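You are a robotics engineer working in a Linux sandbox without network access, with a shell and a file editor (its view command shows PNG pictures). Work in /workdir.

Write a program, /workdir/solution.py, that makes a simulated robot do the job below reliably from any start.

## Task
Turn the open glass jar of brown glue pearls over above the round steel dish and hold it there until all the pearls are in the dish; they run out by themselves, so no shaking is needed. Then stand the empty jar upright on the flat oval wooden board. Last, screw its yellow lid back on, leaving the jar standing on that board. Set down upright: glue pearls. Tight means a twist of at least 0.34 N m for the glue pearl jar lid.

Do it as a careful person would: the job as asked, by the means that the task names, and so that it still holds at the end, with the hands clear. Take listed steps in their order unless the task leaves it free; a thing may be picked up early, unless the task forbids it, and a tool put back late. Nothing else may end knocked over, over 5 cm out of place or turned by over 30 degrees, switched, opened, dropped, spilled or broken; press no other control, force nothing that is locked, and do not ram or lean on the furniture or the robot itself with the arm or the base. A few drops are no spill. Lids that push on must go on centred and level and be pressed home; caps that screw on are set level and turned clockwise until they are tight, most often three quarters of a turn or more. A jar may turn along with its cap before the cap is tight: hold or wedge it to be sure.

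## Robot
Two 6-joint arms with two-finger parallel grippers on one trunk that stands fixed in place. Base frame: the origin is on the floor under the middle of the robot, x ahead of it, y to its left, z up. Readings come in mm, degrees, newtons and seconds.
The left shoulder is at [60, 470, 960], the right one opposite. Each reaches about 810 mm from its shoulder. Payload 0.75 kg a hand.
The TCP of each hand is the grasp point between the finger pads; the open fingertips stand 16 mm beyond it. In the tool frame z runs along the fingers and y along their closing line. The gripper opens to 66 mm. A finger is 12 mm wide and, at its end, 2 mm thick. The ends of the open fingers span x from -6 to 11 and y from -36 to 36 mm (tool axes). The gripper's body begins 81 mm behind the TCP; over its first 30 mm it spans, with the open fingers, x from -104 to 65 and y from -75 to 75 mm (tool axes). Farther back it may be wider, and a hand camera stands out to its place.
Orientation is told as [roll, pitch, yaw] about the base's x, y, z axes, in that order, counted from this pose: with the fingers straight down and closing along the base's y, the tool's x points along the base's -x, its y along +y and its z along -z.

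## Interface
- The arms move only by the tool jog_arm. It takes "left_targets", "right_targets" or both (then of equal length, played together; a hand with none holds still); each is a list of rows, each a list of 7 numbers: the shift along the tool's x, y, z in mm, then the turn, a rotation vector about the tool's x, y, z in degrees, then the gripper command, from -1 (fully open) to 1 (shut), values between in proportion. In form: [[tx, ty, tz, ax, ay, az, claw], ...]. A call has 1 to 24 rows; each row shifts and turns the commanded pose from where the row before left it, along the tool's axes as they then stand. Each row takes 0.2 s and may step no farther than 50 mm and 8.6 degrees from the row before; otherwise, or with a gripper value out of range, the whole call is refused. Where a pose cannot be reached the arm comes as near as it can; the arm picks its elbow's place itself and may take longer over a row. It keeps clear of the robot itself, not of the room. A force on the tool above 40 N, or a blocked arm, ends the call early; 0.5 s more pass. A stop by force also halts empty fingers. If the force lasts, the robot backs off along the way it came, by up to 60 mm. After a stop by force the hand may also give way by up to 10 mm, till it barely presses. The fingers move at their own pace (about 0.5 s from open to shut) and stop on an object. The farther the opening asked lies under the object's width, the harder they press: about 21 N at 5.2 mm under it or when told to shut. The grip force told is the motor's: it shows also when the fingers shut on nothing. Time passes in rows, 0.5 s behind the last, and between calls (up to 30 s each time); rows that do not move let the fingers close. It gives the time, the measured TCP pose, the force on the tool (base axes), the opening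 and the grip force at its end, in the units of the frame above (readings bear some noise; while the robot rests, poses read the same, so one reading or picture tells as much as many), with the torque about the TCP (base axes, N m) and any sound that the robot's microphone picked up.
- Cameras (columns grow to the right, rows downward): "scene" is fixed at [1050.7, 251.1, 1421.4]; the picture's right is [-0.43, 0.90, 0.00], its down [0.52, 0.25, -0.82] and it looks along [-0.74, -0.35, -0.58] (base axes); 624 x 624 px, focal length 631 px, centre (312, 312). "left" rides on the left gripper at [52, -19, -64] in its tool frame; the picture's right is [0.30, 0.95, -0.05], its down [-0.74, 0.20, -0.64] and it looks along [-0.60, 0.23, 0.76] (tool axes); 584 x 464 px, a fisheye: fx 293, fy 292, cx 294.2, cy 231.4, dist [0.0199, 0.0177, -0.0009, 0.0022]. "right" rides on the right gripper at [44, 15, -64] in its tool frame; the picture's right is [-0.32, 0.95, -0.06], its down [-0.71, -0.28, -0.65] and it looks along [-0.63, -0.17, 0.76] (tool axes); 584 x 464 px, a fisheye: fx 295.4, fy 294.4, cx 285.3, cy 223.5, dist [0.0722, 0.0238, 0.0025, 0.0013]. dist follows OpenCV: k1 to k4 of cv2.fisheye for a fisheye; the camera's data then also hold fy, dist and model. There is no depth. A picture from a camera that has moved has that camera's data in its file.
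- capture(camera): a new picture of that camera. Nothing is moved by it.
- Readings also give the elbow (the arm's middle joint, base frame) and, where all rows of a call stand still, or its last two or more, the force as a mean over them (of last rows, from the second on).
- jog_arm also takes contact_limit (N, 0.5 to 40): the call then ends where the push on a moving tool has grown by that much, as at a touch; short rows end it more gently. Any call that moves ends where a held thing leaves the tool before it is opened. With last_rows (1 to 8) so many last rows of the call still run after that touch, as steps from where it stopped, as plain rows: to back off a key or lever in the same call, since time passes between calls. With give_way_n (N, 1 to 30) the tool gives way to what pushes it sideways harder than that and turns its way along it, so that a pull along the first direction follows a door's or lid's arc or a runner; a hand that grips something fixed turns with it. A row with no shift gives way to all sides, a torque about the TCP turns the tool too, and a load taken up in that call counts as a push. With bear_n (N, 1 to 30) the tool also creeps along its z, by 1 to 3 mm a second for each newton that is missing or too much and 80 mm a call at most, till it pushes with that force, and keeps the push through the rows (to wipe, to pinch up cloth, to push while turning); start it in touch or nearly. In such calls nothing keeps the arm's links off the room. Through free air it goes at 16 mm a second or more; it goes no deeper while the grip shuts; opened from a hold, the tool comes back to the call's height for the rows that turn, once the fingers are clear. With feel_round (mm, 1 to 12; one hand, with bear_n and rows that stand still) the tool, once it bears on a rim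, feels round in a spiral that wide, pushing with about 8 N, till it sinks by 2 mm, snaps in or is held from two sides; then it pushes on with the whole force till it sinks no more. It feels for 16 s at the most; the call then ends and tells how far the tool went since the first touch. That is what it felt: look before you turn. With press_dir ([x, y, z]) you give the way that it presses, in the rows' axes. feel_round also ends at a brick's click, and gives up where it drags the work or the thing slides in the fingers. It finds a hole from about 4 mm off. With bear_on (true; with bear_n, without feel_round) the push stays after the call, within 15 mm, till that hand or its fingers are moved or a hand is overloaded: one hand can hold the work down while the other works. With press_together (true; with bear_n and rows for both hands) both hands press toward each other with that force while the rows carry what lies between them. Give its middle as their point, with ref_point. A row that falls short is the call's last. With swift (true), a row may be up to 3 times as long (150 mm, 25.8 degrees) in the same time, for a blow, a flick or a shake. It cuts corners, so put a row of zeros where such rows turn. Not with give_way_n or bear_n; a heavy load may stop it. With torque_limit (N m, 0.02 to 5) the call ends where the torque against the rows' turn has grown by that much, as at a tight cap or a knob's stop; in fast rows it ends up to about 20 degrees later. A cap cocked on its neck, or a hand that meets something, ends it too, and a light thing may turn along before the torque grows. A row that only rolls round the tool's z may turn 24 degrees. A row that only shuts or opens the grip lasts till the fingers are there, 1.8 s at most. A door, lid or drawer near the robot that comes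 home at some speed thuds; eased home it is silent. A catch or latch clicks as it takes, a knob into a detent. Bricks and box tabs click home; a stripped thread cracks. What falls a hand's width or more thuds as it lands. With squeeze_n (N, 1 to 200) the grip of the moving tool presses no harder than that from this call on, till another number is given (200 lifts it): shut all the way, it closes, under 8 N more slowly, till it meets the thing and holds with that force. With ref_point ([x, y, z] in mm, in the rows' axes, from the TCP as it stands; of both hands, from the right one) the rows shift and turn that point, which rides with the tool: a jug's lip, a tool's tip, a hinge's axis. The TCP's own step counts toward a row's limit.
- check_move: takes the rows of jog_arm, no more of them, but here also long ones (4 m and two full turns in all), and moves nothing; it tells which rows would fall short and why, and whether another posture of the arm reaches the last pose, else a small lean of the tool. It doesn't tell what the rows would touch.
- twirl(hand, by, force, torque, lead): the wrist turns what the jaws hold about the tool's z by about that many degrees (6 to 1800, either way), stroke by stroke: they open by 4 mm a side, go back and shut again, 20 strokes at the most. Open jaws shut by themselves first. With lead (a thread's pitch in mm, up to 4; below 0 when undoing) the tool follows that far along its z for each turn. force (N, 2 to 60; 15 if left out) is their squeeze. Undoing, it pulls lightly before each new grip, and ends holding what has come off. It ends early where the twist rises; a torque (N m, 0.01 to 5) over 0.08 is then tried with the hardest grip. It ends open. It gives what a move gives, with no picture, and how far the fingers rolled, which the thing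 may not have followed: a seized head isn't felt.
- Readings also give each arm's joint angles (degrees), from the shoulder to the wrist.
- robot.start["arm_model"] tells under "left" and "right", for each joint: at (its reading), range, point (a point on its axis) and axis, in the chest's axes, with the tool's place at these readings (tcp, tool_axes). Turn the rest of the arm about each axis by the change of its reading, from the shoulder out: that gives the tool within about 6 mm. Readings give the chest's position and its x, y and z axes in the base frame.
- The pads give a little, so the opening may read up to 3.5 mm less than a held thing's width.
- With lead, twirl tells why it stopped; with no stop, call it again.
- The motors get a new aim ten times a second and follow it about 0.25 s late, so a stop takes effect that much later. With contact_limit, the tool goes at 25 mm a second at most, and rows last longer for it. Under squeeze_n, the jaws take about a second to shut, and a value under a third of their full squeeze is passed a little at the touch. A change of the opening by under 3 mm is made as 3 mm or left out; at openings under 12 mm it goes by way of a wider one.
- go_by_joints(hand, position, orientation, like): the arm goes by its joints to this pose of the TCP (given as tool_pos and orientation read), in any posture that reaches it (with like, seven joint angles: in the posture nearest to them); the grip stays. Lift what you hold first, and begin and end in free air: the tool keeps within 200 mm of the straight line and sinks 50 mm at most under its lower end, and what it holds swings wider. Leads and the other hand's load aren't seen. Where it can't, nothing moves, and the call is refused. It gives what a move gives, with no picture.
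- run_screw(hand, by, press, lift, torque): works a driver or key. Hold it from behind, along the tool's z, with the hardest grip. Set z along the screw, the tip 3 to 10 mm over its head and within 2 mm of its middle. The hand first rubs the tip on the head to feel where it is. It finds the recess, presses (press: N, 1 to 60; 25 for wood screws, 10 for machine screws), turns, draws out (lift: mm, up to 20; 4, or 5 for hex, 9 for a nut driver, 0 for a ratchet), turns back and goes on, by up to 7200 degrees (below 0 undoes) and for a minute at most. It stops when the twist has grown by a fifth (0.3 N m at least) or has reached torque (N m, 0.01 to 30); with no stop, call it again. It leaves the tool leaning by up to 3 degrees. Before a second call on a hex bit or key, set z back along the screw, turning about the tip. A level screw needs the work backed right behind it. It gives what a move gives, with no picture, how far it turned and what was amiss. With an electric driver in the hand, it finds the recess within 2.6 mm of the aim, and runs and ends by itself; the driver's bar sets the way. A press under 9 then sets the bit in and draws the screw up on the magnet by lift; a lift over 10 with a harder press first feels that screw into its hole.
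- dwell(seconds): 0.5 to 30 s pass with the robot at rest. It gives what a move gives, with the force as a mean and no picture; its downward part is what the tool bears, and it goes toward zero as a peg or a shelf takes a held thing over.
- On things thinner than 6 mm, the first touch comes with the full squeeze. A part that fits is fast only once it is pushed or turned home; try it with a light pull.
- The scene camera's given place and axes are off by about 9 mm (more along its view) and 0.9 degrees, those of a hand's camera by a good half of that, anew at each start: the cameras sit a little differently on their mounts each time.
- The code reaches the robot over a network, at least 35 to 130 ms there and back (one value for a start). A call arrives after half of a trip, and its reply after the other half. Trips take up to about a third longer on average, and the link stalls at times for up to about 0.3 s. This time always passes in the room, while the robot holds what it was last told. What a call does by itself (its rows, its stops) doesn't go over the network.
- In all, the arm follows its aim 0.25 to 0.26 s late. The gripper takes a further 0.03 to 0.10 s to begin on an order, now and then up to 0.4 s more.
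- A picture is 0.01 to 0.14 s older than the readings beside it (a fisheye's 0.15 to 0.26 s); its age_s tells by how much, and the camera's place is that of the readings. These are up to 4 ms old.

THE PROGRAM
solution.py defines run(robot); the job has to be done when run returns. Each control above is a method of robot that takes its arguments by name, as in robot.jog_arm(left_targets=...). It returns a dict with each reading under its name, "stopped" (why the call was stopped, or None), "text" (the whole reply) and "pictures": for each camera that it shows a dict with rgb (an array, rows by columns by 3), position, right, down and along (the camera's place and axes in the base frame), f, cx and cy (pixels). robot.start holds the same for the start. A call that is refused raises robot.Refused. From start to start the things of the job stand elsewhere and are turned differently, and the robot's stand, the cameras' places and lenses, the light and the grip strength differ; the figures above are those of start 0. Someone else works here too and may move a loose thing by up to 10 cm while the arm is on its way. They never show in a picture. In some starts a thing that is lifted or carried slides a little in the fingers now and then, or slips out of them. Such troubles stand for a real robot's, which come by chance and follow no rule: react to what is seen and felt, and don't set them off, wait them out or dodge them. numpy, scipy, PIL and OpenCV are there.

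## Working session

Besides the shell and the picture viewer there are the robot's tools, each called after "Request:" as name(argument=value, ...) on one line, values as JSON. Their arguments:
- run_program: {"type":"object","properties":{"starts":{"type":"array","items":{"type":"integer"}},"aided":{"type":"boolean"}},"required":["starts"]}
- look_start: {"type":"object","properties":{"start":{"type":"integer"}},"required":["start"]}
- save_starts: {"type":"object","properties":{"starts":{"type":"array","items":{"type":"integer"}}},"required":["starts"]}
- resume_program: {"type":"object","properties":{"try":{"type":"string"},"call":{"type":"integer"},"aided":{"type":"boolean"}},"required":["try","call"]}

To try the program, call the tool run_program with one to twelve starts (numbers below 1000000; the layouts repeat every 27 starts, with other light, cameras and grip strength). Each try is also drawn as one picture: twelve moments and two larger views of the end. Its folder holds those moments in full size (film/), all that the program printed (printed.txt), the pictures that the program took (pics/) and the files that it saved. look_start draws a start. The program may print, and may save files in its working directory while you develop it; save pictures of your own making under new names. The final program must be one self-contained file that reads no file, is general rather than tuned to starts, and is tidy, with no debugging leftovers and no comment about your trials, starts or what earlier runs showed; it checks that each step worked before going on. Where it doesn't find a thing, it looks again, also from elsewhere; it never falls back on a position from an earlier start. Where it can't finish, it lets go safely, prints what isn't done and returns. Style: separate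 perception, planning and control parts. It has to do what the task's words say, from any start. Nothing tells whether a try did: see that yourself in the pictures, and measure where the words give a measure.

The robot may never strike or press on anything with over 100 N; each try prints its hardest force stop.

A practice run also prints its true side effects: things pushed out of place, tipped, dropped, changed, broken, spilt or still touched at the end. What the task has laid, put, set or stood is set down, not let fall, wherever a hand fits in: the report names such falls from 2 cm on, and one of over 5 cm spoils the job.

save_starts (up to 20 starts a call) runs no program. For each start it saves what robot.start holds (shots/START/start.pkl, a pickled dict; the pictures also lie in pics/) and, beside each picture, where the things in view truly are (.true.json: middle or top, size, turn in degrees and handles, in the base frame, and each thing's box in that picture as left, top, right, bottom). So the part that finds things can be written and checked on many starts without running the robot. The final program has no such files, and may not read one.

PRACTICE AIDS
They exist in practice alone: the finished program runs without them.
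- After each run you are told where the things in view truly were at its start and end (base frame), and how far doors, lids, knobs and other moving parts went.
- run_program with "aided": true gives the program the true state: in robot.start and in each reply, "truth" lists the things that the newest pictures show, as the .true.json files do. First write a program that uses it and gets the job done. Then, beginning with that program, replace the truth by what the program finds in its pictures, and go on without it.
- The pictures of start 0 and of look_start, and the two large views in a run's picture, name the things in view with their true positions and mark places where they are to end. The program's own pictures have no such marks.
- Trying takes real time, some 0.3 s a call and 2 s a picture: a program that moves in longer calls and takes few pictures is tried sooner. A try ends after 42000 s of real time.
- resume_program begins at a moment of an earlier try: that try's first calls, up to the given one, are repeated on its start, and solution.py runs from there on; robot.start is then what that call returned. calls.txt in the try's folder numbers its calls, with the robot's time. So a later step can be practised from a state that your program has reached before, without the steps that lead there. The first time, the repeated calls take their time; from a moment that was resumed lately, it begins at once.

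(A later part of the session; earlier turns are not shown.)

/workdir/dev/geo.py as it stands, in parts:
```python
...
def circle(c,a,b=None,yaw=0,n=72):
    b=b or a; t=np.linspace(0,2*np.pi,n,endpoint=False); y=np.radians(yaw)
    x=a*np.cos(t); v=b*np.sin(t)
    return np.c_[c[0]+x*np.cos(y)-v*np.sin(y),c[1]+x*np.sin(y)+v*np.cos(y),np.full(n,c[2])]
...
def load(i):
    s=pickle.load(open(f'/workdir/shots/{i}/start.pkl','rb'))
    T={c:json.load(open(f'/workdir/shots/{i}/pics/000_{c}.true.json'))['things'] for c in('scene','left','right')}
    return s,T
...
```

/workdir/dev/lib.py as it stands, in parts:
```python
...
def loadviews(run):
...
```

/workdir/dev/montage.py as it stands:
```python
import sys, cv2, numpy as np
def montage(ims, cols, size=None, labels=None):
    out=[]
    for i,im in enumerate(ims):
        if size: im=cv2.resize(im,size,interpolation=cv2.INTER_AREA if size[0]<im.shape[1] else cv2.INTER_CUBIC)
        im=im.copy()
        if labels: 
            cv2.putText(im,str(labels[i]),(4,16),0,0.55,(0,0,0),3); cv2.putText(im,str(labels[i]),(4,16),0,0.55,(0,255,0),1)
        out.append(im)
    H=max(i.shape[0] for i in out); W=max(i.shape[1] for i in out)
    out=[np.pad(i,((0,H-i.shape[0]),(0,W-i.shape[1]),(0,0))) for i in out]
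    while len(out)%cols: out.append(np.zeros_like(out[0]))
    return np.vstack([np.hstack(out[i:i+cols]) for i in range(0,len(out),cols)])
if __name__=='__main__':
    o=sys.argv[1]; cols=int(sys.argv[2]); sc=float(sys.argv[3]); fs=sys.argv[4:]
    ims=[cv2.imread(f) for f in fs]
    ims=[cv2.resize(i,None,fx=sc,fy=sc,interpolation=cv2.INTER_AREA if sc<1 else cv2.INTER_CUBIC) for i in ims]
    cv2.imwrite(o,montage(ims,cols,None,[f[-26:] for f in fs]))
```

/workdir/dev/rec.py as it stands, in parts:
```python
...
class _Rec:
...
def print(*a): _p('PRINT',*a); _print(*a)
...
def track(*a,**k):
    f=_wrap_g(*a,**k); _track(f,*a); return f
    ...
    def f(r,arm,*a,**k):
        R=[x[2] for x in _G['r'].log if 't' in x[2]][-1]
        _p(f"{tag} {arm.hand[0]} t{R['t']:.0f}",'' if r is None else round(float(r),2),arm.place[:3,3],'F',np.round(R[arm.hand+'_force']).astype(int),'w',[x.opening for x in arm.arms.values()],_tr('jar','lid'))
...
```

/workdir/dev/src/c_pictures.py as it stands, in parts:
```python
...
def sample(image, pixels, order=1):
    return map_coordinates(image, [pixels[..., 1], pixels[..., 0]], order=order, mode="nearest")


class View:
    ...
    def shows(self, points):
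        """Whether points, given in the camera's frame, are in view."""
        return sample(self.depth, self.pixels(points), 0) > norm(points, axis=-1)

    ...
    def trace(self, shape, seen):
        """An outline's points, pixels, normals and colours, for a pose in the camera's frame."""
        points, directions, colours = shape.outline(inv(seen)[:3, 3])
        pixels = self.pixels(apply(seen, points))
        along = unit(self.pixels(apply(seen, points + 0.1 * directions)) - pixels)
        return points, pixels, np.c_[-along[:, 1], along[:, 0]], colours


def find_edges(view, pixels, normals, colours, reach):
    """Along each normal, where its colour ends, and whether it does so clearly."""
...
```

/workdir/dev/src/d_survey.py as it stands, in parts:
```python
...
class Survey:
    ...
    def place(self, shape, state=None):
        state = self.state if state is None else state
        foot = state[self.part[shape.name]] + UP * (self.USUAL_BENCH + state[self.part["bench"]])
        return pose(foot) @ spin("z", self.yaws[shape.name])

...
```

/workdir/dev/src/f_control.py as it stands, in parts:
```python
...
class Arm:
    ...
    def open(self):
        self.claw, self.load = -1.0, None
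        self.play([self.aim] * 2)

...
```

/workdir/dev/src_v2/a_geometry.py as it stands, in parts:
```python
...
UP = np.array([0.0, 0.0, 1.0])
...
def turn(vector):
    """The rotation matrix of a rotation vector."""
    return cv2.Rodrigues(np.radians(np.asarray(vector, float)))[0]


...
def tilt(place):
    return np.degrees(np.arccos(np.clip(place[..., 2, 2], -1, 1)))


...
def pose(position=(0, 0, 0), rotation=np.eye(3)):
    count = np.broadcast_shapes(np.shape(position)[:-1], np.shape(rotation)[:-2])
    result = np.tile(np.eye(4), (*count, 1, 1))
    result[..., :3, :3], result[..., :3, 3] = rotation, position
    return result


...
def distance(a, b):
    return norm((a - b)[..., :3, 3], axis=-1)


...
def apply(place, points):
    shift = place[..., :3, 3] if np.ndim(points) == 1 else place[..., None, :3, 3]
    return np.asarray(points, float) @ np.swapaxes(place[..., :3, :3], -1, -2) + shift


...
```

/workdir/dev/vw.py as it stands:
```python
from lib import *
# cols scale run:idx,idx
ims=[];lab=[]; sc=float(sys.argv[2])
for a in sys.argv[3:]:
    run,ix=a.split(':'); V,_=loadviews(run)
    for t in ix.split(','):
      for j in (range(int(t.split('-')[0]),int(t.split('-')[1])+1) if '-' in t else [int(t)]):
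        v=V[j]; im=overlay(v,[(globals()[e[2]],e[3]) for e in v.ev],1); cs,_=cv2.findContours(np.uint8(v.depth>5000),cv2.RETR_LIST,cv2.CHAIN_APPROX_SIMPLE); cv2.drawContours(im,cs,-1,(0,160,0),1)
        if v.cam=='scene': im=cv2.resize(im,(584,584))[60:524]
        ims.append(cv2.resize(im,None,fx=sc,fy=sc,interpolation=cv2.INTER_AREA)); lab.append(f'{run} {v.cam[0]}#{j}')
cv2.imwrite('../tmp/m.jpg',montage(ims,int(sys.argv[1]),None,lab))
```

Request:
run_program(starts=[0,2,3,6,7,9,10,12,13,14,15,16], aided=true)

```text
start 0: the program ran to its end; ended at 346 s after 266 calls; force stops 0; side effects: none; picture: runs/031_start0/film.png
truly, at the start (base frame, mm): glue pearl jar middle [410.0, -47.0, 853.0], turned -23.0 degrees; screw dish middle [639.0, -199.0, 822.0], turned 100.0 degrees; oval beech plaque middle [561.0, 28.0, 815.0], turned 80.0 degrees; glue pearl jar lid middle [525.0, 217.0, 811.0], turned -51.0 degrees
truly, at the end (base frame, mm): glue pearl jar middle [564.0, 52.0, 875.0], turned -49.0 degrees; screw dish middle [639.0, -199.0, 822.0], turned 100.0 degrees; oval beech plaque middle [562.0, 28.0, 815.0], turned 80.0 degrees; glue pearl jar lid middle [564.0, 52.0, 920.0], turned 60.0 degrees
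Trouble: stopped in row 9 (right hand): the held thing left the tool; the commanded pose is now the measured one

start 2: the program ran to its end; ended at 232 s after 181 calls; force stops 0; side effects: none; picture: runs/031_start2/film.png
truly, at the start (base frame, mm): glue pearl jar middle [436.0, -103.0, 842.0], turned -97.0 degrees; screw dish middle [477.0, -255.0, 811.0], turned -63.0 degrees; oval beech plaque middle [347.0, 20.0, 804.0], turned 92.0 degrees; glue pearl jar lid middle [459.0, 175.0, 800.0], turned 2.0 degrees; turner wax stick middle [520.0, -55.0, 803.0], turned 97.0 degrees; crepe rubber cleaning stick middle [579.0, 200.0, 810.0], turned 65.0 degrees
truly, at the end (base frame, mm): glue pearl jar middle [351.0, 23.0, 864.0], turned -92.0 degrees; screw dish middle [477.0, -255.0, 811.0], turned -63.0 degrees; oval beech plaque middle [348.0, 20.0, 804.0], turned 92.0 degrees; glue pearl jar lid middle [351.0, 23.0, 909.0], turned -177.0 degrees; crepe rubber cleaning stick middle [579.0, 200.0, 810.0], turned 65.0 degrees; turner wax stick middle [520.0, -55.0, 803.0], turned 97.0 degrees

start 3: the program ran to its end; ended at 328 s after 282 calls; force stops 0; side effects: none; picture: runs/031_start3/film.png
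truly, at the start (base frame, mm): glue pearl jar middle [353.0, -141.0, 840.0], turned -137.0 degrees; screw dish middle [634.0, -245.0, 809.0], turned 67.0 degrees; oval beech plaque middle [505.0, 99.0, 802.0], turned -10.0 degrees; glue pearl jar lid middle [432.0, 208.0, 799.0], turned -9.0 degrees
truly, at the end (base frame, mm): glue pearl jar middle [499.0, 104.0, 862.0], turned -153.0 degrees; screw dish middle [634.0, -245.0, 809.0], turned 67.0 degrees; oval beech plaque middle [504.0, 99.0, 802.0], turned -10.0 degrees; glue pearl jar lid middle [499.0, 104.0, 907.0], turned 139.0 degrees; crepe rubber cleaning stick middle [601.0, 268.0, 809.0], turned 76.0 degrees
The lid has slid in the fingers; gripping it anew.

start 6: the program ran to its end; ended at 264 s after 217 calls; force stops 0; side effects: none; picture: runs/031_start6/film.png
truly, at the start (base frame, mm): glue pearl jar middle [482.0, -83.0, 852.0], turned -173.0 degrees; screw dish middle [384.0, -219.0, 821.0], turned -150.0 degrees; oval beech plaque middle [407.0, 131.0, 814.0], turned 19.0 degrees; glue pearl jar lid middle [442.0, 259.0, 810.0], turned -65.0 degrees; turner wax stick middle [544.0, 74.0, 813.0], turned 74.0 degrees
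truly, at the end (base frame, mm): glue pearl jar middle [413.0, 133.0, 874.0], turned -171.0 degrees; screw dish middle [384.0, -219.0, 821.0], turned -150.0 degrees; oval beech plaque middle [407.0, 131.0, 814.0], turned 19.0 degrees; glue pearl jar lid middle [413.0, 133.0, 919.0], turned 98.0 degrees; crepe rubber cleaning stick middle [561.0, 340.0, 820.0], turned 125.0 degrees; turner wax stick middle [544.0, 74.0, 813.0], turned 74.0 degrees

start 7: the program ran to its end; ended at 295 s after 244 calls; force stops 0; side effects: none; picture: runs/031_start7/film.png
truly, at the start (base frame, mm): glue pearl jar middle [459.0, 80.0, 840.0], turned 87.0 degrees; screw dish middle [369.0, 245.0, 809.0], turned -12.0 degrees; oval beech plaque middle [506.0, -81.0, 802.0], turned -75.0 degrees; turner wax stick middle [344.0, 59.0, 801.0], turned -135.0 degrees; crepe rubber cleaning stick middle [416.0, -237.0, 808.0], turned -132.0 degrees; glue pearl jar lid middle [532.0, -264.0, 798.0], turned -168.0 degrees
truly, at the end (base frame, mm): glue pearl jar middle [516.0, -87.0, 862.0], turned 85.0 degrees; screw dish middle [368.0, 245.0, 809.0], turned -12.0 degrees; oval beech plaque middle [507.0, -81.0, 802.0], turned -74.0 degrees; crepe rubber cleaning stick middle [416.0, -237.0, 808.0], turned -132.0 degrees; glue pearl jar lid middle [516.0, -87.0, 907.0], turned -59.0 degrees; turner wax stick middle [344.0, 59.0, 801.0], turned -135.0 degrees

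start 9: the program ran to its end; ended at 230 s after 191 calls; force stops 0; side effects: none; picture: runs/031_start9/film.png
truly, at the start (base frame, mm): glue pearl jar middle [258.0, -8.0, 858.0], turned 175.0 degrees; screw dish middle [367.0, -134.0, 827.0], turned -110.0 degrees; oval beech plaque middle [280.0, 128.0, 820.0], turned -176.0 degrees; glue pearl jar lid middle [412.0, 305.0, 817.0], turned 54.0 degrees; crepe rubber cleaning stick middle [497.0, 326.0, 827.0], turned 137.0 degrees; turner wax stick middle [484.0, 38.0, 819.0], turned 118.0 degrees
truly, at the end (base frame, mm): glue pearl jar middle [282.0, 130.0, 880.0], turned 161.0 degrees; screw dish middle [367.0, -134.0, 827.0], turned -110.0 degrees; oval beech plaque middle [280.0, 128.0, 820.0], turned -176.0 degrees; glue pearl jar lid middle [282.0, 130.0, 925.0], turned -149.0 degrees; crepe rubber cleaning stick middle [497.0, 326.0, 827.0], turned 137.0 degrees; turner wax stick middle [484.0, 38.0, 819.0], turned 118.0 degrees

start 10: the program ran to its end; ended at 280 s after 217 calls; force stops 0; side effects: none; picture: runs/031_start10/film.png
truly, at the start (base frame, mm): glue pearl jar middle [499.0, 155.0, 842.0], turned 29.0 degrees; screw dish middle [337.0, 169.0, 811.0], turned 82.0 degrees; oval beech plaque middle [510.0, -68.0, 804.0], turned 164.0 degrees; turner wax stick middle [380.0, 2.0, 803.0], turned -136.0 degrees; crepe rubber cleaning stick middle [383.0, -267.0, 811.0], turned -98.0 degrees; glue pearl jar lid middle [500.0, -221.0, 801.0], turned -155.0 degrees
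truly, at the end (base frame, mm): glue pearl jar middle [502.0, -62.0, 864.0], turned 19.0 degrees; screw dish middle [337.0, 169.0, 811.0], turned 82.0 degrees; oval beech plaque middle [510.0, -67.0, 804.0], turned 164.0 degrees; crepe rubber cleaning stick middle [383.0, -267.0, 811.0], turned -98.0 degrees; glue pearl jar lid middle [502.0, -62.0, 909.0], turned -36.0 degrees; turner wax stick middle [380.0, 2.0, 803.0], turned -136.0 degrees

start 12: the program ran to its end; ended at 270 s after 231 calls; force stops 0; side effects: none; picture: runs/031_start12/film.png
truly, at the start (base frame, mm): glue pearl jar middle [475.0, 152.0, 851.0], turned 170.0 degrees; screw dish middle [348.0, 175.0, 820.0], turned 161.0 degrees; oval beech plaque middle [467.0, -22.0, 813.0], turned 144.0 degrees; turner wax stick middle [361.0, -15.0, 812.0], turned -72.0 degrees; crepe rubber cleaning stick middle [370.0, -306.0, 819.0], turned -80.0 degrees; glue pearl jar lid middle [518.0, -237.0, 809.0], turned -132.0 degrees
truly, at the end (base frame, mm): glue pearl jar middle [462.0, -22.0, 873.0], turned 148.0 degrees; screw dish middle [348.0, 175.0, 820.0], turned 161.0 degrees; oval beech plaque middle [468.0, -22.0, 813.0], turned 144.0 degrees; crepe rubber cleaning stick middle [370.0, -306.0, 819.0], turned -80.0 degrees; glue pearl jar lid middle [462.0, -22.0, 918.0], turned -23.0 degrees; turner wax stick middle [361.0, -15.0, 812.0], turned -72.0 degrees

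start 13: the program ran to its end; ended at 272 s after 215 calls; force stops 0; side effects: none; picture: runs/031_start13/film.png
truly, at the start (base frame, mm): glue pearl jar middle [444.0, -268.0, 852.0], turned 38.0 degrees; screw dish middle [652.0, -251.0, 821.0], turned 41.0 degrees; oval beech plaque middle [508.0, 71.0, 814.0], turned 113.0 degrees; glue pearl jar lid middle [498.0, 219.0, 810.0], turned 15.0 degrees
truly, at the end (base frame, mm): glue pearl jar middle [507.0, 85.0, 874.0], turned 30.0 degrees; screw dish middle [652.0, -251.0, 821.0], turned 41.0 degrees; oval beech plaque middle [509.0, 71.0, 814.0], turned 113.0 degrees; glue pearl jar lid middle [507.0, 85.0, 919.0], turned 110.0 degrees; crepe rubber cleaning stick middle [645.0, 150.0, 820.0], turned 137.0 degrees

start 14: the program ran to its end; ended at 370 s after 203 calls; force stops 0; side effects: none; picture: runs/031_start14/film.png
truly, at the start (base frame, mm): glue pearl jar middle [351.0, -5.0, 842.0], turned -173.0 degrees; screw dish middle [638.0, -186.0, 811.0], turned -119.0 degrees; oval beech plaque middle [444.0, 90.0, 804.0], turned 86.0 degrees; glue pearl jar lid middle [422.0, 228.0, 801.0], turned -17.0 degrees
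truly, at the end (base frame, mm): glue pearl jar middle [351.0, -5.0, 842.0], turned -173.0 degrees; screw dish middle [638.0, -186.0, 811.0], turned -119.0 degrees; oval beech plaque middle [444.0, 90.0, 804.0], turned 86.0 degrees; glue pearl jar lid middle [422.0, 228.0, 801.0], turned -17.0 degrees; crepe rubber cleaning stick middle [614.0, 310.0, 811.0], turned 96.0 degrees
Trouble: the jar isn't seen where it was
Trouble: the jar isn't seen where it was
Trouble: the jar isn't seen where it was
Trouble: the jar isn't seen where it was
Trouble: the jar isn't seen where it was
Trouble: the jar isn't seen where it was
Trouble: the jar isn't seen where it was
Trouble: the jar isn't seen where it was
Not done: pearls in the dish, jar on the board, lid screwed tight, last check

start 15: the program ran to its end; ended at 245 s after 202 calls; force stops 0; side effects: none; picture: runs/031_start15/film.png
truly, at the start (base frame, mm): glue pearl jar middle [380.0, -167.0, 855.0], turned 69.0 degrees; screw dish middle [547.0, -187.0, 824.0], turned -22.0 degrees; oval beech plaque middle [412.0, 81.0, 817.0], turned 45.0 degrees; glue pearl jar lid middle [432.0, 312.0, 813.0], turned -45.0 degrees; turner wax stick middle [579.0, 70.0, 816.0], turned 49.0 degrees
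truly, at the end (base frame, mm): glue pearl jar middle [415.0, 83.0, 877.0], turned 66.0 degrees; screw dish middle [547.0, -187.0, 824.0], turned -22.0 degrees; oval beech plaque middle [412.0, 81.0, 817.0], turned 45.0 degrees; glue pearl jar lid middle [415.0, 83.0, 922.0], turned 120.0 degrees; crepe rubber cleaning stick middle [602.0, 362.0, 823.0], turned 106.0 degrees; turner wax stick middle [579.0, 70.0, 816.0], turned 49.0 degrees

start 16: the program ran to its end; ended at 278 s after 251 calls; force stops 0; side effects: none; picture: runs/031_start16/film.png
truly, at the start (base frame, mm): glue pearl jar middle [339.0, -21.0, 844.0], turned 86.0 degrees; screw dish middle [309.0, -176.0, 813.0], turned -34.0 degrees; oval beech plaque middle [350.0, 95.0, 806.0], turned 10.0 degrees; glue pearl jar lid middle [400.0, 207.0, 802.0], turned 5.0 degrees; turner wax stick middle [508.0, -5.0, 805.0], turned 29.0 degrees
truly, at the end (base frame, mm): glue pearl jar middle [352.0, 94.0, 866.0], turned 79.0 degrees; screw dish middle [309.0, -176.0, 813.0], turned -34.0 degrees; oval beech plaque middle [351.0, 95.0, 806.0], turned 10.0 degrees; glue pearl jar lid middle [352.0, 94.0, 911.0], turned -158.0 degrees; crepe rubber cleaning stick middle [548.0, 341.0, 812.0], turned 33.0 degrees; turner wax stick middle [508.0, -5.0, 805.0], turned 29.0 degrees
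```

```bash
cd /workdir/dev; python3 sm.py 031
```

```text
031_0 |F |TJ 0/22 |P <row 9 (right hand): LEFT[22]> |recover |F |TJ -0/22 |P 1/23 6/22 5/28 |SJ 6/29 |H p50/40 |TL -1/50 |SL -2/46 ? .......|S |C mem 291 cpu 27 tw 31 [0.44, 0.56, 0.64, 0.6]
031_2 |F |TJ -1/21 |P -1/22 |SJ -1/24 |H p90/70 |TL -3/90 |SL -2/87 .....|S |C mem 285 cpu 23 tw 28 [0.28, 0.5, 0.75, 0.94]
031_3 |F |TJ -2/22 |P -2/22 -0/27 |SJ -1/27 |H p70/40 |TL -2/69 |SL 4/66 7/65 <The lid has slid[113]> |put_back 12/63 |TL -2/69 |SL -2/69 ........|S |C mem 287 cpu 26 tw 29 [0.27, 0.45, 1.38, 1.12]
031_6 |F |TJ -0/22 |P -0/22 -1/26 |SJ -1/22 |H p90/70 |TL -2/90 |SL -2/88 ........|S |C mem 301 cpu 23 tw 28 [0.35, 0.59, 0.77, 1.87]
031_7 |F |TJ 1/22 |P 1/23 |SJ 1/23 |H p70/40 |TL -1/69 |SL -1/69 ........|S |C mem 307 cpu 23 tw 29 [0.3, 0.51, 0.92, 1.23]
031_9 |F |TJ -1/22 |P -1/22 |SJ -1/22 |H p90/70 |TL -3/88 |SL -3/88 ......|S |C mem 291 cpu 21 tw 28 [0.3, 0.51, 0.74, 0.94]
031_10 |F |TJ 0/18 |P -1/18 -0/26 5/27 |SJ 6/30 |H p65/40 |TL -1/64 |SL -1/65 .......|S |C mem 291 cpu 23 tw 29 [0.24, 0.34, 1.18, 1.55]
031_12 |F |TJ 0/22 |P 0/21 |SJ 1/23 |H p65/40 |TL -1/65 |SL -1/65 ........|S |C mem 291 cpu 24 tw 29 [0.25, 0.36, 0.77, 1.14]
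031_13 |F |TJ -2/22 |P -2/22 |SJ -1/24 |H p65/40 |TL -2/64 |SL 2/60 ? ......|S |C mem 291 cpu 23 tw 30 [0.39, 0.29, 0.71, 0.92]
031_14 |F |TJ <the jar isn't seen where it was[13]> |recover |F |TJ <the jar isn't seen where it was[38]> |recover |F |TJ <the jar isn't seen where it was[63]> |recover |F |TJ <the jar isn't seen where it was[88]> |recover |F |TJ <the jar isn't seen where it was[113]> |recover |F |TJ <the jar isn't seen where it was[138]> |recover |F |TJ <the jar isn't seen where it was[163]> |recover |F |TJ <the jar isn't seen where it was[188]> |recover |recover <Not done: pearls in the dish, jar on the board, lid screwed [203]> mem 210 cpu 73 tw 0 []
031_15 |F |TJ -1/22 |P -0/23 |SJ -1/22 |H p90/70 |TL -2/89 |SL -2/88 ......|S |C mem 291 cpu 24 tw 28 [0.21, 0.46, 0.71, 0.78]
031_16 |F |TJ 1/22 |P 2/23 |SJ 2/24 |H p90/70 |TL -1/88 |SL -1/88 ............-2/81 .......|S |C mem 309 cpu 25 tw 28 [0.28, 0.51, 0.77, 1.22]
```

```bash
cd /workdir/dev; head -48 ../runs/031_start14/dbg.txt | cut -c1-160; python3 vw.py 3 0.9 031_14:0-7
```

```text
[0] ===== find_things
[7]   r#1 jar ok v0.76 s0.93 q0.93 top [333.2   0.1 794.5] n [ 5.7 -0.4] -> [352.9  -0.1 799.9] err [1.9 4.9 6.9]
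[7]   l#0 jar ok v0.76 s0.85 q0.79 top [355.3 -12.3 774.7] n [-3.5 -3.6] -> [352.6 -12.1 789.7] err [ 1.6 -7.1 -3.3]
[7] discover jar True 0 jar[351, -5, 842]y-173t0
[7]   l#3 lid ok v0.82 s0.96 q0.87 top [420.6 224.8 802. ] n [1.8 2.4] -> [426.  226.9 795. ] err [ 4.  -1.1  2. ]
[7]   l#0 lid ok v0.57 s1.00 q0.90 top [419.4 222.2 803.6] n [-0.3  0.7] -> [425.9 225.9 795.5] err [ 3.9 -2.1  2.5]
[7]   r#1 lid ok v0.56 s1.00 q0.90 top [421.  219.9 789.1] n [0.2 0.8] -> [426.5 227.3 796. ] err [ 4.5 -0.7  3. ]
[7]   s#2 lid ok v0.34 s0.98 q0.88 top [424.5 219.3 759.2] n [-6.5 -1.3] -> [422.6 227.1 793.8] err [ 0.6 -0.9  0.8]
[7] discover lid True 0 lid[422, 228, 801]y-17t0
[7]   l#3 board ok v0.66 s0.94 q0.94 top [448.7  86.4 787.6] n [-1.9  2.7] -> [445.5  90.1 792.7] err [ 1.5  0.1 -0.3]
[7]   l#0 board ok v0.54 s1.00 q0.90 top [444.8  90.  795.4] n [-1.1 -1. ] -> [444.9  90.1 792.6] err [ 0.9  0.1 -0.4]
[7] discover board True 0 board[444, 90, 804]y86t0
[7]   s#2 dish ok v1.00 s0.90 q0.90 top [ 645.6 -194.2  769.2] n [-0.1  1.5] -> [ 636.3 -178.4  790.6] err [-1.7  7.6 -2.4]
[7]   r#1 dish ok v0.94 s0.90 q0.90 top [ 645.9 -190.   782.1] n [-1.2 -0.2] -> [ 636.3 -185.6  789.4] err [-1.7  0.4 -3.6]
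[7]   r#4 dish ok v1.00 s0.78 q0.78 top [ 643.7 -188.6  786.8] n [-0.8 -0.6] -> [ 637.4 -191.7  786.9] err [-0.6 -5.7 -6.1]
[7]   l#3 dish ok v0.58 s0.86 q0.86 top [ 639.2 -186.4  794.8] n [1.1 3.1] -> [ 638.2 -191.2  787.2] err [ 0.2 -5.2 -5.8]
[7] discover dish True 0 dish[638, -186, 811]y-119t0
[7] ===== take_jar
[11]   r#5 jar NOT SEEN v1.00 s0.62
[12]   s#6 jar NOT SEEN v0.15 s0.44
[13]   l#7 jar NOT SEEN v1.00 s0.68
[13]   l#7 jar ok v1.00 s0.69 q0.50 top [352.  -16.7 781.5] n [-0.8  4.2] -> [350.2  -7.2 787.2] err [-0.8 -2.2 -5.8]
[13]   l#7 jar ok v1.00 s0.69 q0.50 top [352.  -16.7 781.5] n [-0.8  4.2] -> [350.2  -7.2 787.2] err [-0.8 -2.2 -5.8]
[13]   l#7 jar ok v1.00 s0.69 q0.50 top [352.  -16.7 781.5] n [-0.8  4.2] -> [350.2  -7.2 787.2] err [-0.8 -2.2 -5.8]
[13] discover jar False 2 jar[351, -5, 842]y-173t0
[13] PRINT Trouble: the jar isn't seen where it was
[13] ===== recover
[15] open l t32  [ 311.3  268.5 1041.7] F [ 4 -2  7] w [66.0, 66.0] jar[351, -5, 842]y-173t0 lid[422, 228, 801]y-17t0
[18] open r t37  [352.7 -84.7 965.2] F [0 1 4] w [66.0, 66.0] jar[351, -5, 842]y-173t0 lid[422, 228, 801]y-17t0
[21] ===== find_things
[28] discover jar False 0 jar[351, -5, 842]y-173t0
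[33]   l#14 jar ok v0.97 s0.97 q0.97 top [350.7  -6.8 788.1] n [1.2 2.1] -> [350.9  -5.1 787.8] err [-0.1 -0.1 -5.2]
[33]   r#15 jar ok v1.00 s0.90 q0.90 top [350.5 -10.9 793.6] n [-0.4  0.2] -> [350.   -7.7 788.6] err [-1.  -2.7 -4.4]
[33] discover jar True 0 jar[351, -5, 842]y-173t0
[33] ===== take_jar
[36]   r#16 jar NOT SEEN v1.00 s0.58
[37]   s#17 jar NOT SEEN v0.15 s0.44
[38]   l#18 jar NOT SEEN v1.00 s0.64
[38] discover jar False 2 jar[351, -5, 842]y-173t0
[38] PRINT Trouble: the jar isn't seen where it was
[38] ===== recover
[40] open l t78  [ 310.1  272.2 1053.3] F [12 -9  6] w [66.0, 66.0] jar[351, -5, 842]y-173t0 lid[422, 228, 801]y-17t0
[43] open r t82  [353.9 -83.1 975.4] F [12  8 -6] w [66.0, 66.0] jar[351, -5, 842]y-173t0 lid[422, 228, 801]y-17t0
[46] ===== find_things
[53] discover jar False 0 jar[351, -5, 842]y-173t0
[58]   r#26 jar ok v1.00 s0.88 q0.88 top [350.3 -10.1 793.7] n [0.2 0.1] -> [350.1  -9.7 789.1] err [-0.9 -4.7 -3.9]
[58]   l#25 jar ok v0.83 s0.92 q0.86 top [350.   -8.  787.9] n [0.8 2.3] -> [350.   -7.7 789.2] err [-1.  -2.7 -3.8]
[58] discover jar True 0 jar[351, -5, 842]y-173t0
```

View /workdir/tmp/m.jpg

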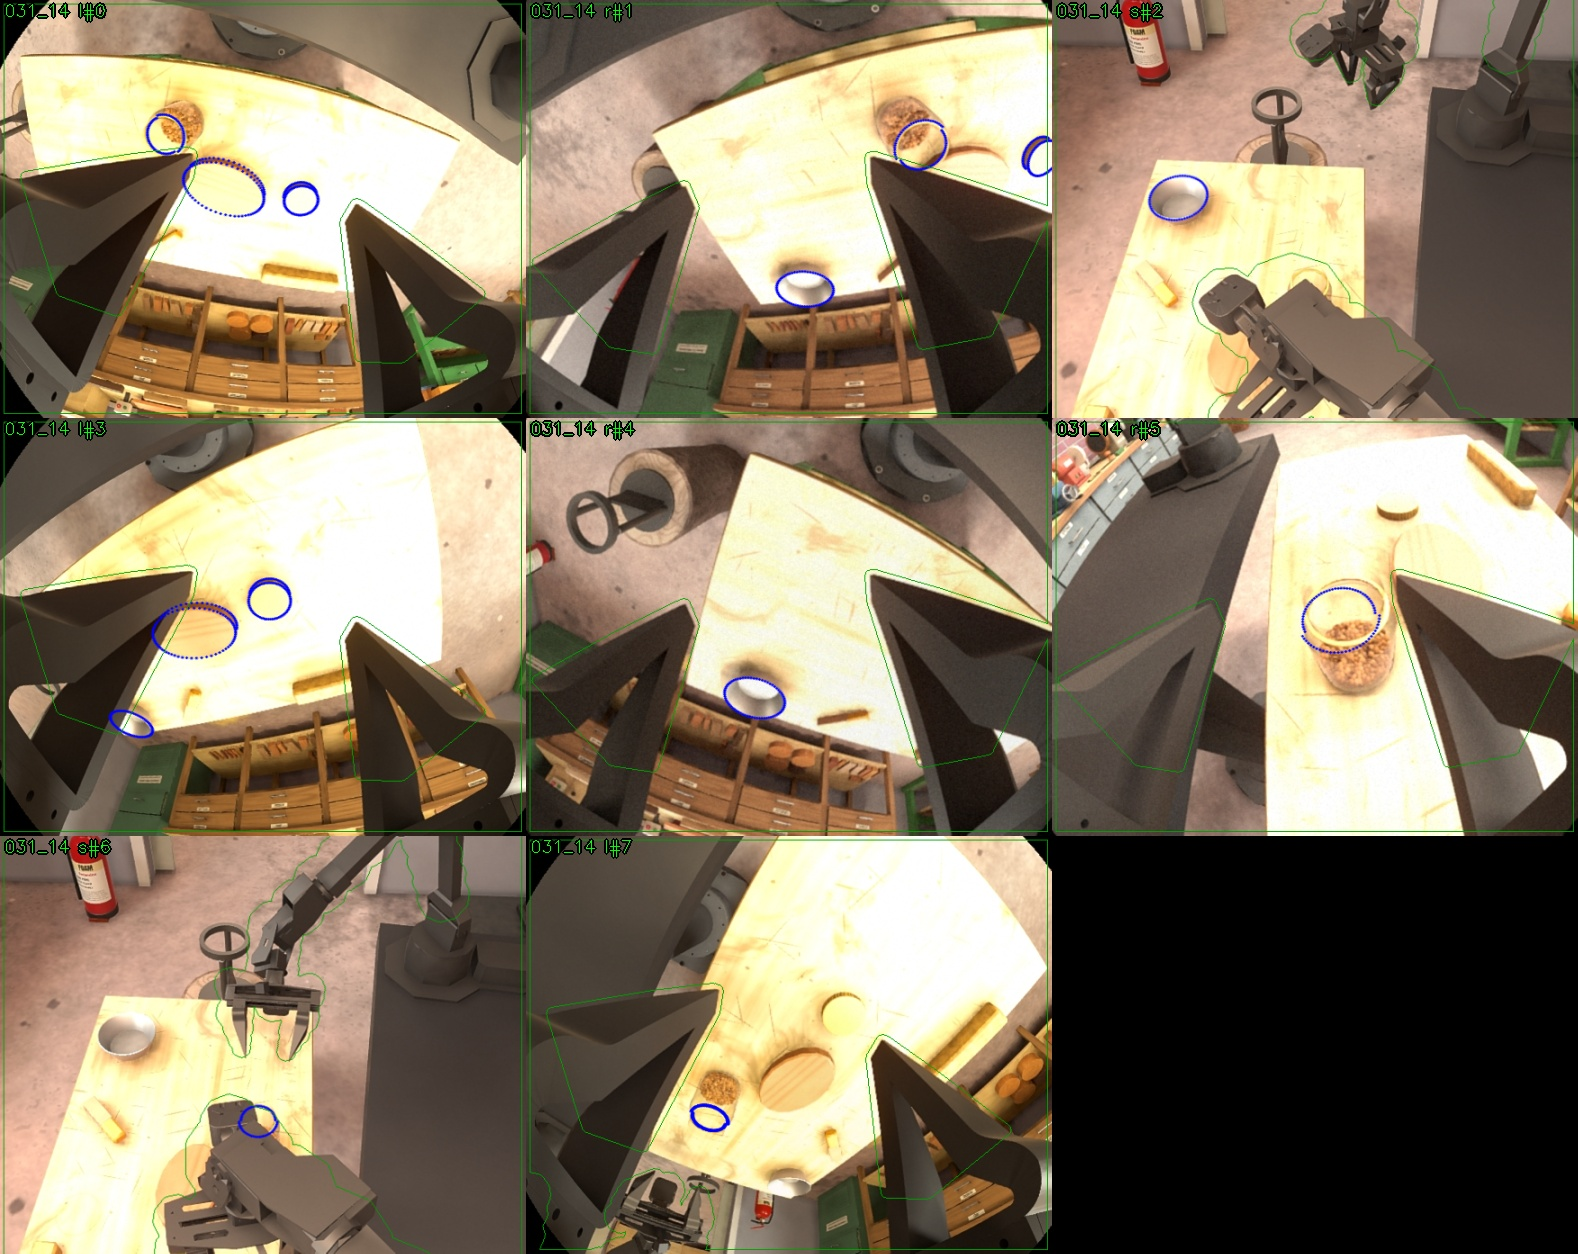

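```bash
cd /workdir/dev; cat > z.py <<'E'
from lib import *
# zoom on tracked fits: scale run:idx,...
ims=[];lab=[]; sc=float(sys.argv[1])
for a in sys.argv[2:]:
    run,ix=a.split(':'); V,_=loadviews(run)
    for j in map(int,ix.split(',')):
        v=V[j]; e=v.ev[0]; sh=globals()[e[2]]; f=track(v,sh,v.place@e[3])
        pts,px,n,col=v.trace(sh,f.seen); ed,clear=find_edges(v,px,n,col,1.5); ok=clear&(norm(ed-px,axis=1)<1.3)
        k=340/np.ptp(px,axis=0).max()*sc
        im=cv2.resize(v.picture['rgb'][...,::-1],None,fx=k,fy=k,interpolation=cv2.INTER_CUBIC); raw=im.copy()
        for u,o in zip(px,ok): cv2.circle(im,tuple(np.round(((u+.5)*k-.5)*16).astype(int).tolist()),20,(255,0,0) if o else (0,0,255),-1,cv2.LINE_AA,4)
        c=(px.mean(0)*k).astype(int)
        for x in (raw,im): ims.append(np.pad(x,((200,200),(200,200),(0,0)))[c[1]:c[1]+400,c[0]:c[0]+400]); lab.append(f'{run} {j} v{f.in_view:.2f} s{f.support:.2f}')
cv2.imwrite('../tmp/m.jpg',montage(ims,4,None,lab))
E
python3 z.py 0.9 031_14:5,7,16,18; grep -c "NOT SEEN" ../runs/031*/dbg.txt; grep "NOT SEEN" ../runs/031_start{0,2,3,6,7,9,10,12,13,15,16}/dbg.txt | cut -c9-90
```

```text
../runs/031_start0/dbg.txt:9
../runs/031_start10/dbg.txt:3
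../runs/031_start12/dbg.txt:2
../runs/031_start13/dbg.txt:11
../runs/031_start14/dbg.txt:24
../runs/031_start15/dbg.txt:2
../runs/031_start16/dbg.txt:1
../runs/031_start2/dbg.txt:1
../runs/031_start3/dbg.txt:1
../runs/031_start6/dbg.txt:1
../runs/031_start7/dbg.txt:1
../runs/031_start9/dbg.txt:0
031_start0/dbg.txt:[139]   l#51 load lid NOT SEEN w59.8 slid-1.7 [ 2.4 -0.2  2.3] 
031_start0/dbg.txt:[169]   l#60 jar NOT SEEN v0.78 s0.46
031_start0/dbg.txt:[179]   l#62 jar NOT SEEN v0.79 s0.46
031_start0/dbg.txt:[189]   l#64 jar NOT SEEN v0.82 s0.59
031_start0/dbg.txt:[199]   l#66 jar NOT SEEN v0.76 s0.60
031_start0/dbg.txt:[209]   l#68 jar NOT SEEN v0.85 s0.61
031_start0/dbg.txt:[222]   l#70 jar NOT SEEN v0.81 s0.60
031_start0/dbg.txt:[236]   l#72 jar NOT SEEN v0.86 s0.63
031_start0/dbg.txt:[244]   l#74 jar NOT SEEN v0.85 s0.52
031_start2/dbg.txt:[159]   r#51 jar NOT SEEN v1.00 s0.69
031_start3/dbg.txt:[26]   s#12 dish NOT SEEN v0.08 s0.24
031_start6/dbg.txt:[21]   s#10 dish NOT SEEN v0.01 s0.04
031_start7/dbg.txt:[181]   l#55 jar NOT SEEN v1.00 s0.63
031_start10/dbg.txt:[146]   r#52 jar NOT SEEN v0.79 s0.65
031_start10/dbg.txt:[186]   l#57 jar NOT SEEN v1.00 s0.70
031_start10/dbg.txt:[217]   s#61 jar NOT SEEN v1.00 s0.62
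031_start12/dbg.txt:[24]   s#11 dish NOT SEEN v0.07 s0.20
031_start12/dbg.txt:[207]   l#63 jar NOT SEEN v1.00 s0.63
031_start13/dbg.txt:[25]   s#12 dish NOT SEEN v0.00 s0.00
031_start13/dbg.txt:[94]   s#37 jar NOT SEEN v0.18 s0.52
031_start13/dbg.txt:[97]   l#40 load lid NOT SEEN w59.7 slid1.8 [3.  0.2 6.1] pitc
031_start13/dbg.txt:[118]   l#48 jar NOT SEEN v0.79 s0.61
031_start13/dbg.txt:[131]   l#50 jar NOT SEEN v0.76 s0.62
031_start13/dbg.txt:[143]   l#52 jar NOT SEEN v0.79 s0.61
031_start13/dbg.txt:[153]   l#54 jar NOT SEEN v0.79 s0.58
031_start13/dbg.txt:[163]   l#56 jar NOT SEEN v0.78 s0.46
031_start13/dbg.txt:[173]   l#58 jar NOT SEEN v0.76 s0.45
031_start13/dbg.txt:[185]   l#60 jar NOT SEEN v0.83 s0.62
031_start13/dbg.txt:[195]   l#62 jar NOT SEEN v0.88 s0.62
031_start15/dbg.txt:[139]   r#49 jar NOT SEEN v1.00 s0.66
031_start15/dbg.txt:[165]   r#53 jar NOT SEEN v1.00 s0.66
031_start16/dbg.txt:[47]   r#23 board NOT SEEN v0.24 s0.63
```

View /workdir/tmp/m.jpg

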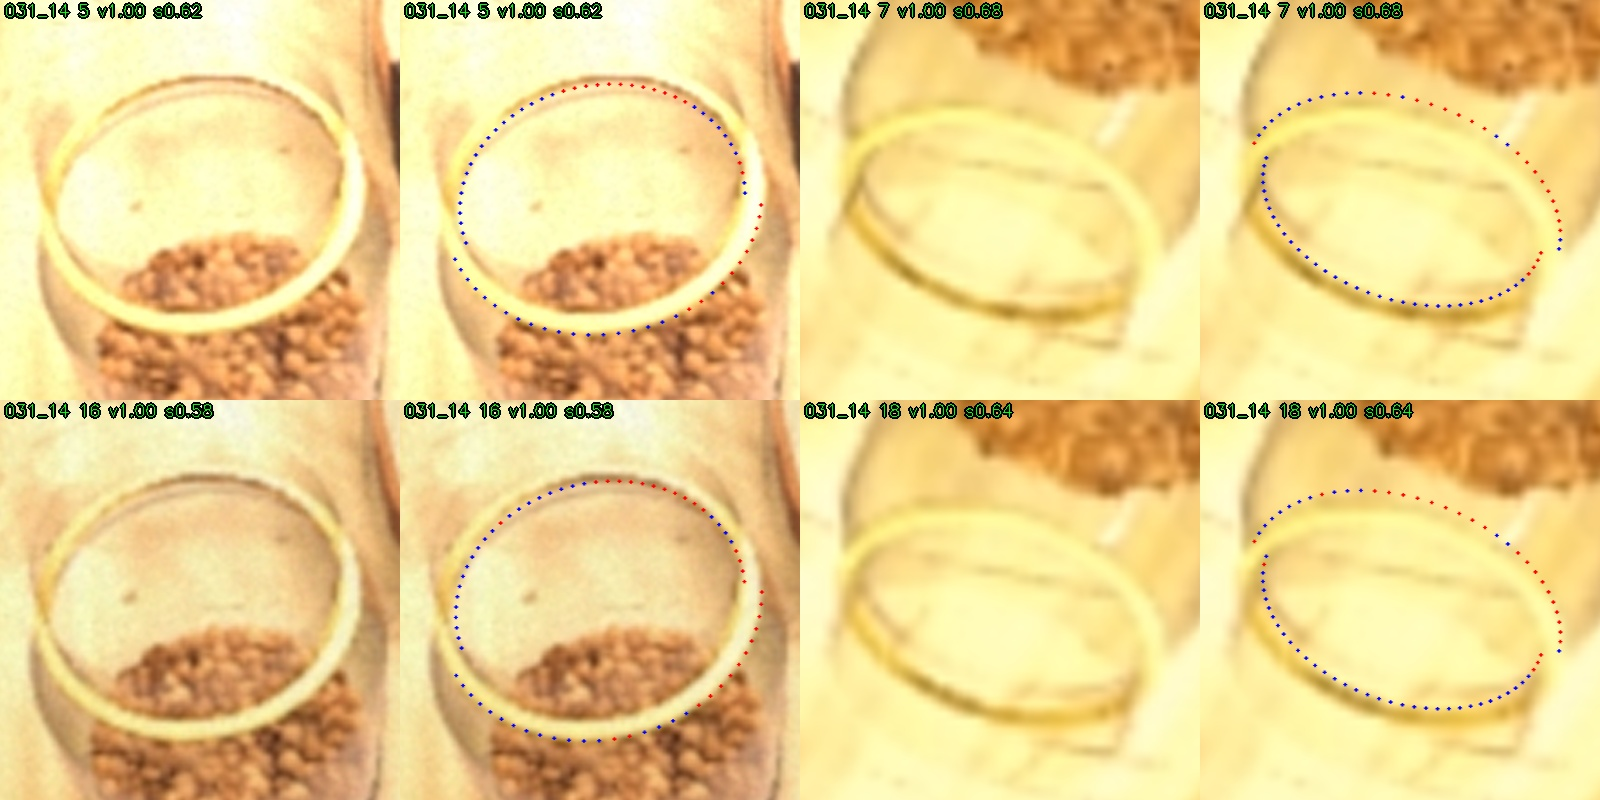

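```bash
cd /workdir/dev; cat > t29.py <<'E'
from lib import *
rng=np.random.default_rng(0); rows=[]
def stats(v,sh,f):
    pts,px,n,col=v.trace(sh,f.seen); ed,clear=find_edges(v,px,n,col,1.5); iv=v.shows(apply(f.seen,pts)); ok=clear&iv&(norm(ed-px,axis=1)<1.3)
    gi,go,g1=[sample(v.glare,px+k*n)>0 for k in(-3,3,-2)]
    return [ok.mean()/max(np.mean(ok|iv&~g),.35) for g in (gi&go,g1,g1|go)]+[ok.mean()/max(np.mean(ok|iv&~g1),.5),ok.mean()]
runs=[d.split('/')[-2].replace('start','') for p in sys.argv[2:] for d in sorted(glob.glob(f'/workdir/runs/{p}*/views.pkl'))]
for run in runs:
    V,ev=loadviews(run); done=set()
    for e in ev:
        if e[1] not in('learn','miss') or (e[0],e[2]) in done or e[0]>70 or (run=='031_14' and e[0]>30): continue
        done.add((e[0],e[2])); v=V[e[0]]; sh=globals()[e[2]]; P=v.place@e[3]
        for k in range(3):
            d=0*UP if k==0 else turn(UP*rng.uniform(0,360))[:,0]*rng.uniform(20,100 if k==1 else 45)
            f=track(v,sh,pose(d)@P); W=v.place@f.seen
            if k==0: T=W
            rows.append((run,e[0],v.cam,e[2],k,distance(W@sh.top,T@sh.top),tilt(W),(W@sh.top-P@sh.top)[2,3],*stats(v,sh,f)))
pickle.dump(rows,open(f'../tmp/t29_{sys.argv[1]}.pkl','wb'))
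E
(python3 t29.py a 030 021 &  python3 t29.py b 031; wait); python3 - <<'E'
import pickle,numpy as np
np.set_printoptions(precision=2,suppress=True,linewidth=200)
R=sum([pickle.load(open(f'/workdir/tmp/t29_{k}.pkl','rb')) for k in 'ab'],[])
for sh in sorted({r[3] for r in R}):
    pos=np.array([r[8:] for r in R if r[3]==sh and r[4]==0 and r[2]!='scene']); neg=np.array([r[8:] for r in R if r[3]==sh and r[4]>0 and r[5]>5 and r[6]<10])
    print(sh,len(pos),len(neg))
    for j in range(5): print('   rule',j,'pos',np.percentile(pos[:,j],[0,2,5,10,25]),'neg',np.percentile(neg[:,j],[50,90,95,99,100]))
E
```

```text
BOARD 116 170
   rule 0 pos [0.05 0.7  0.81 0.85 0.9 ] neg [0.14 0.91 0.94 1.   1.  ]
   rule 1 pos [0.05 0.7  0.81 0.85 0.9 ] neg [0.14 0.91 0.94 1.   1.  ]
   rule 2 pos [0.05 0.7  0.81 0.86 0.9 ] neg [0.15 0.91 0.95 1.   1.  ]
   rule 3 pos [0.05 0.6  0.75 0.8  0.86] neg [0.13 0.82 0.92 0.99 1.  ]
   rule 4 pos [0.03 0.3  0.38 0.4  0.5 ] neg [0.11 0.53 0.67 0.98 1.  ]
CAPPED 134 173
   rule 0 pos [0.   0.46 0.57 0.62 0.77] neg [0.2  0.58 0.76 0.98 0.99]
   rule 1 pos [0.   0.46 0.57 0.63 0.78] neg [0.21 0.58 0.82 0.97 0.98]
   rule 2 pos [0.   0.46 0.57 0.63 0.78] neg [0.21 0.59 0.85 1.   1.  ]
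   rule 3 pos [0.   0.46 0.57 0.63 0.78] neg [0.19 0.58 0.8  0.97 0.98]
   rule 4 pos [0.   0.36 0.47 0.49 0.61] neg [0.14 0.46 0.68 0.93 0.97]
DISH 109 193
   rule 0 pos [0.56 0.61 0.69 0.74 0.83] neg [0.23 0.95 1.   1.   1.  ]
   rule 1 pos [0.56 0.61 0.69 0.74 0.85] neg [0.24 0.95 1.   1.   1.  ]
   rule 2 pos [0.56 0.61 0.71 0.78 0.86] neg [0.24 0.97 1.   1.   1.  ]
   rule 3 pos [0.56 0.56 0.62 0.67 0.73] neg [0.21 0.86 0.95 1.   1.  ]
   rule 4 pos [0.28 0.3  0.33 0.35 0.44] neg [0.14 0.64 0.81 0.97 1.  ]
JAR 218 454
   rule 0 pos [0.49 0.59 0.65 0.78 0.93] neg [0.12 0.52 0.78 1.   1.  ]
   rule 1 pos [0.49 0.59 0.68 0.81 0.93] neg [0.12 0.52 0.81 1.   1.  ]
   rule 2 pos [0.49 0.59 0.68 0.81 0.93] neg [0.12 0.53 0.81 1.   1.  ]
   rule 3 pos [0.44 0.58 0.65 0.77 0.91] neg [0.12 0.45 0.76 1.   1.  ]
   rule 4 pos [0.22 0.35 0.42 0.51 0.69] neg [0.1  0.29 0.54 0.99 1.  ]
JAR_FROM_BELOW 193 279
   rule 0 pos [0.61 0.66 0.71 0.76 0.82] neg [0.19 0.51 0.56 0.62 0.66]
   rule 1 pos [0.61 0.66 0.71 0.76 0.82] neg [0.19 0.51 0.56 0.62 0.66]
   rule 2 pos [0.61 0.66 0.71 0.76 0.82] neg [0.19 0.51 0.56 0.62 0.66]
   rule 3 pos [0.61 0.66 0.71 0.76 0.82] neg [0.18 0.51 0.56 0.62 0.66]
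   rule 4 pos [0.57 0.64 0.69 0.75 0.8 ] neg [0.14 0.47 0.55 0.62 0.66]
LID 123 157
   rule 0 pos [0.69 0.76 0.85 0.91 0.96] neg [0.1  0.95 1.   1.   1.  ]
   rule 1 pos [0.69 0.76 0.85 0.91 0.96] neg [0.1  0.95 1.   1.   1.  ]
   rule 2 pos [0.69 0.76 0.85 0.91 0.96] neg [0.1  0.98 1.   1.   1.  ]
   rule 3 pos [0.69 0.76 0.85 0.91 0.96] neg [0.09 0.91 1.   1.   1.  ]
   rule 4 pos [0.45 0.53 0.57 0.6  0.78] neg [0.07 0.55 0.97 1.   1.  ]
```

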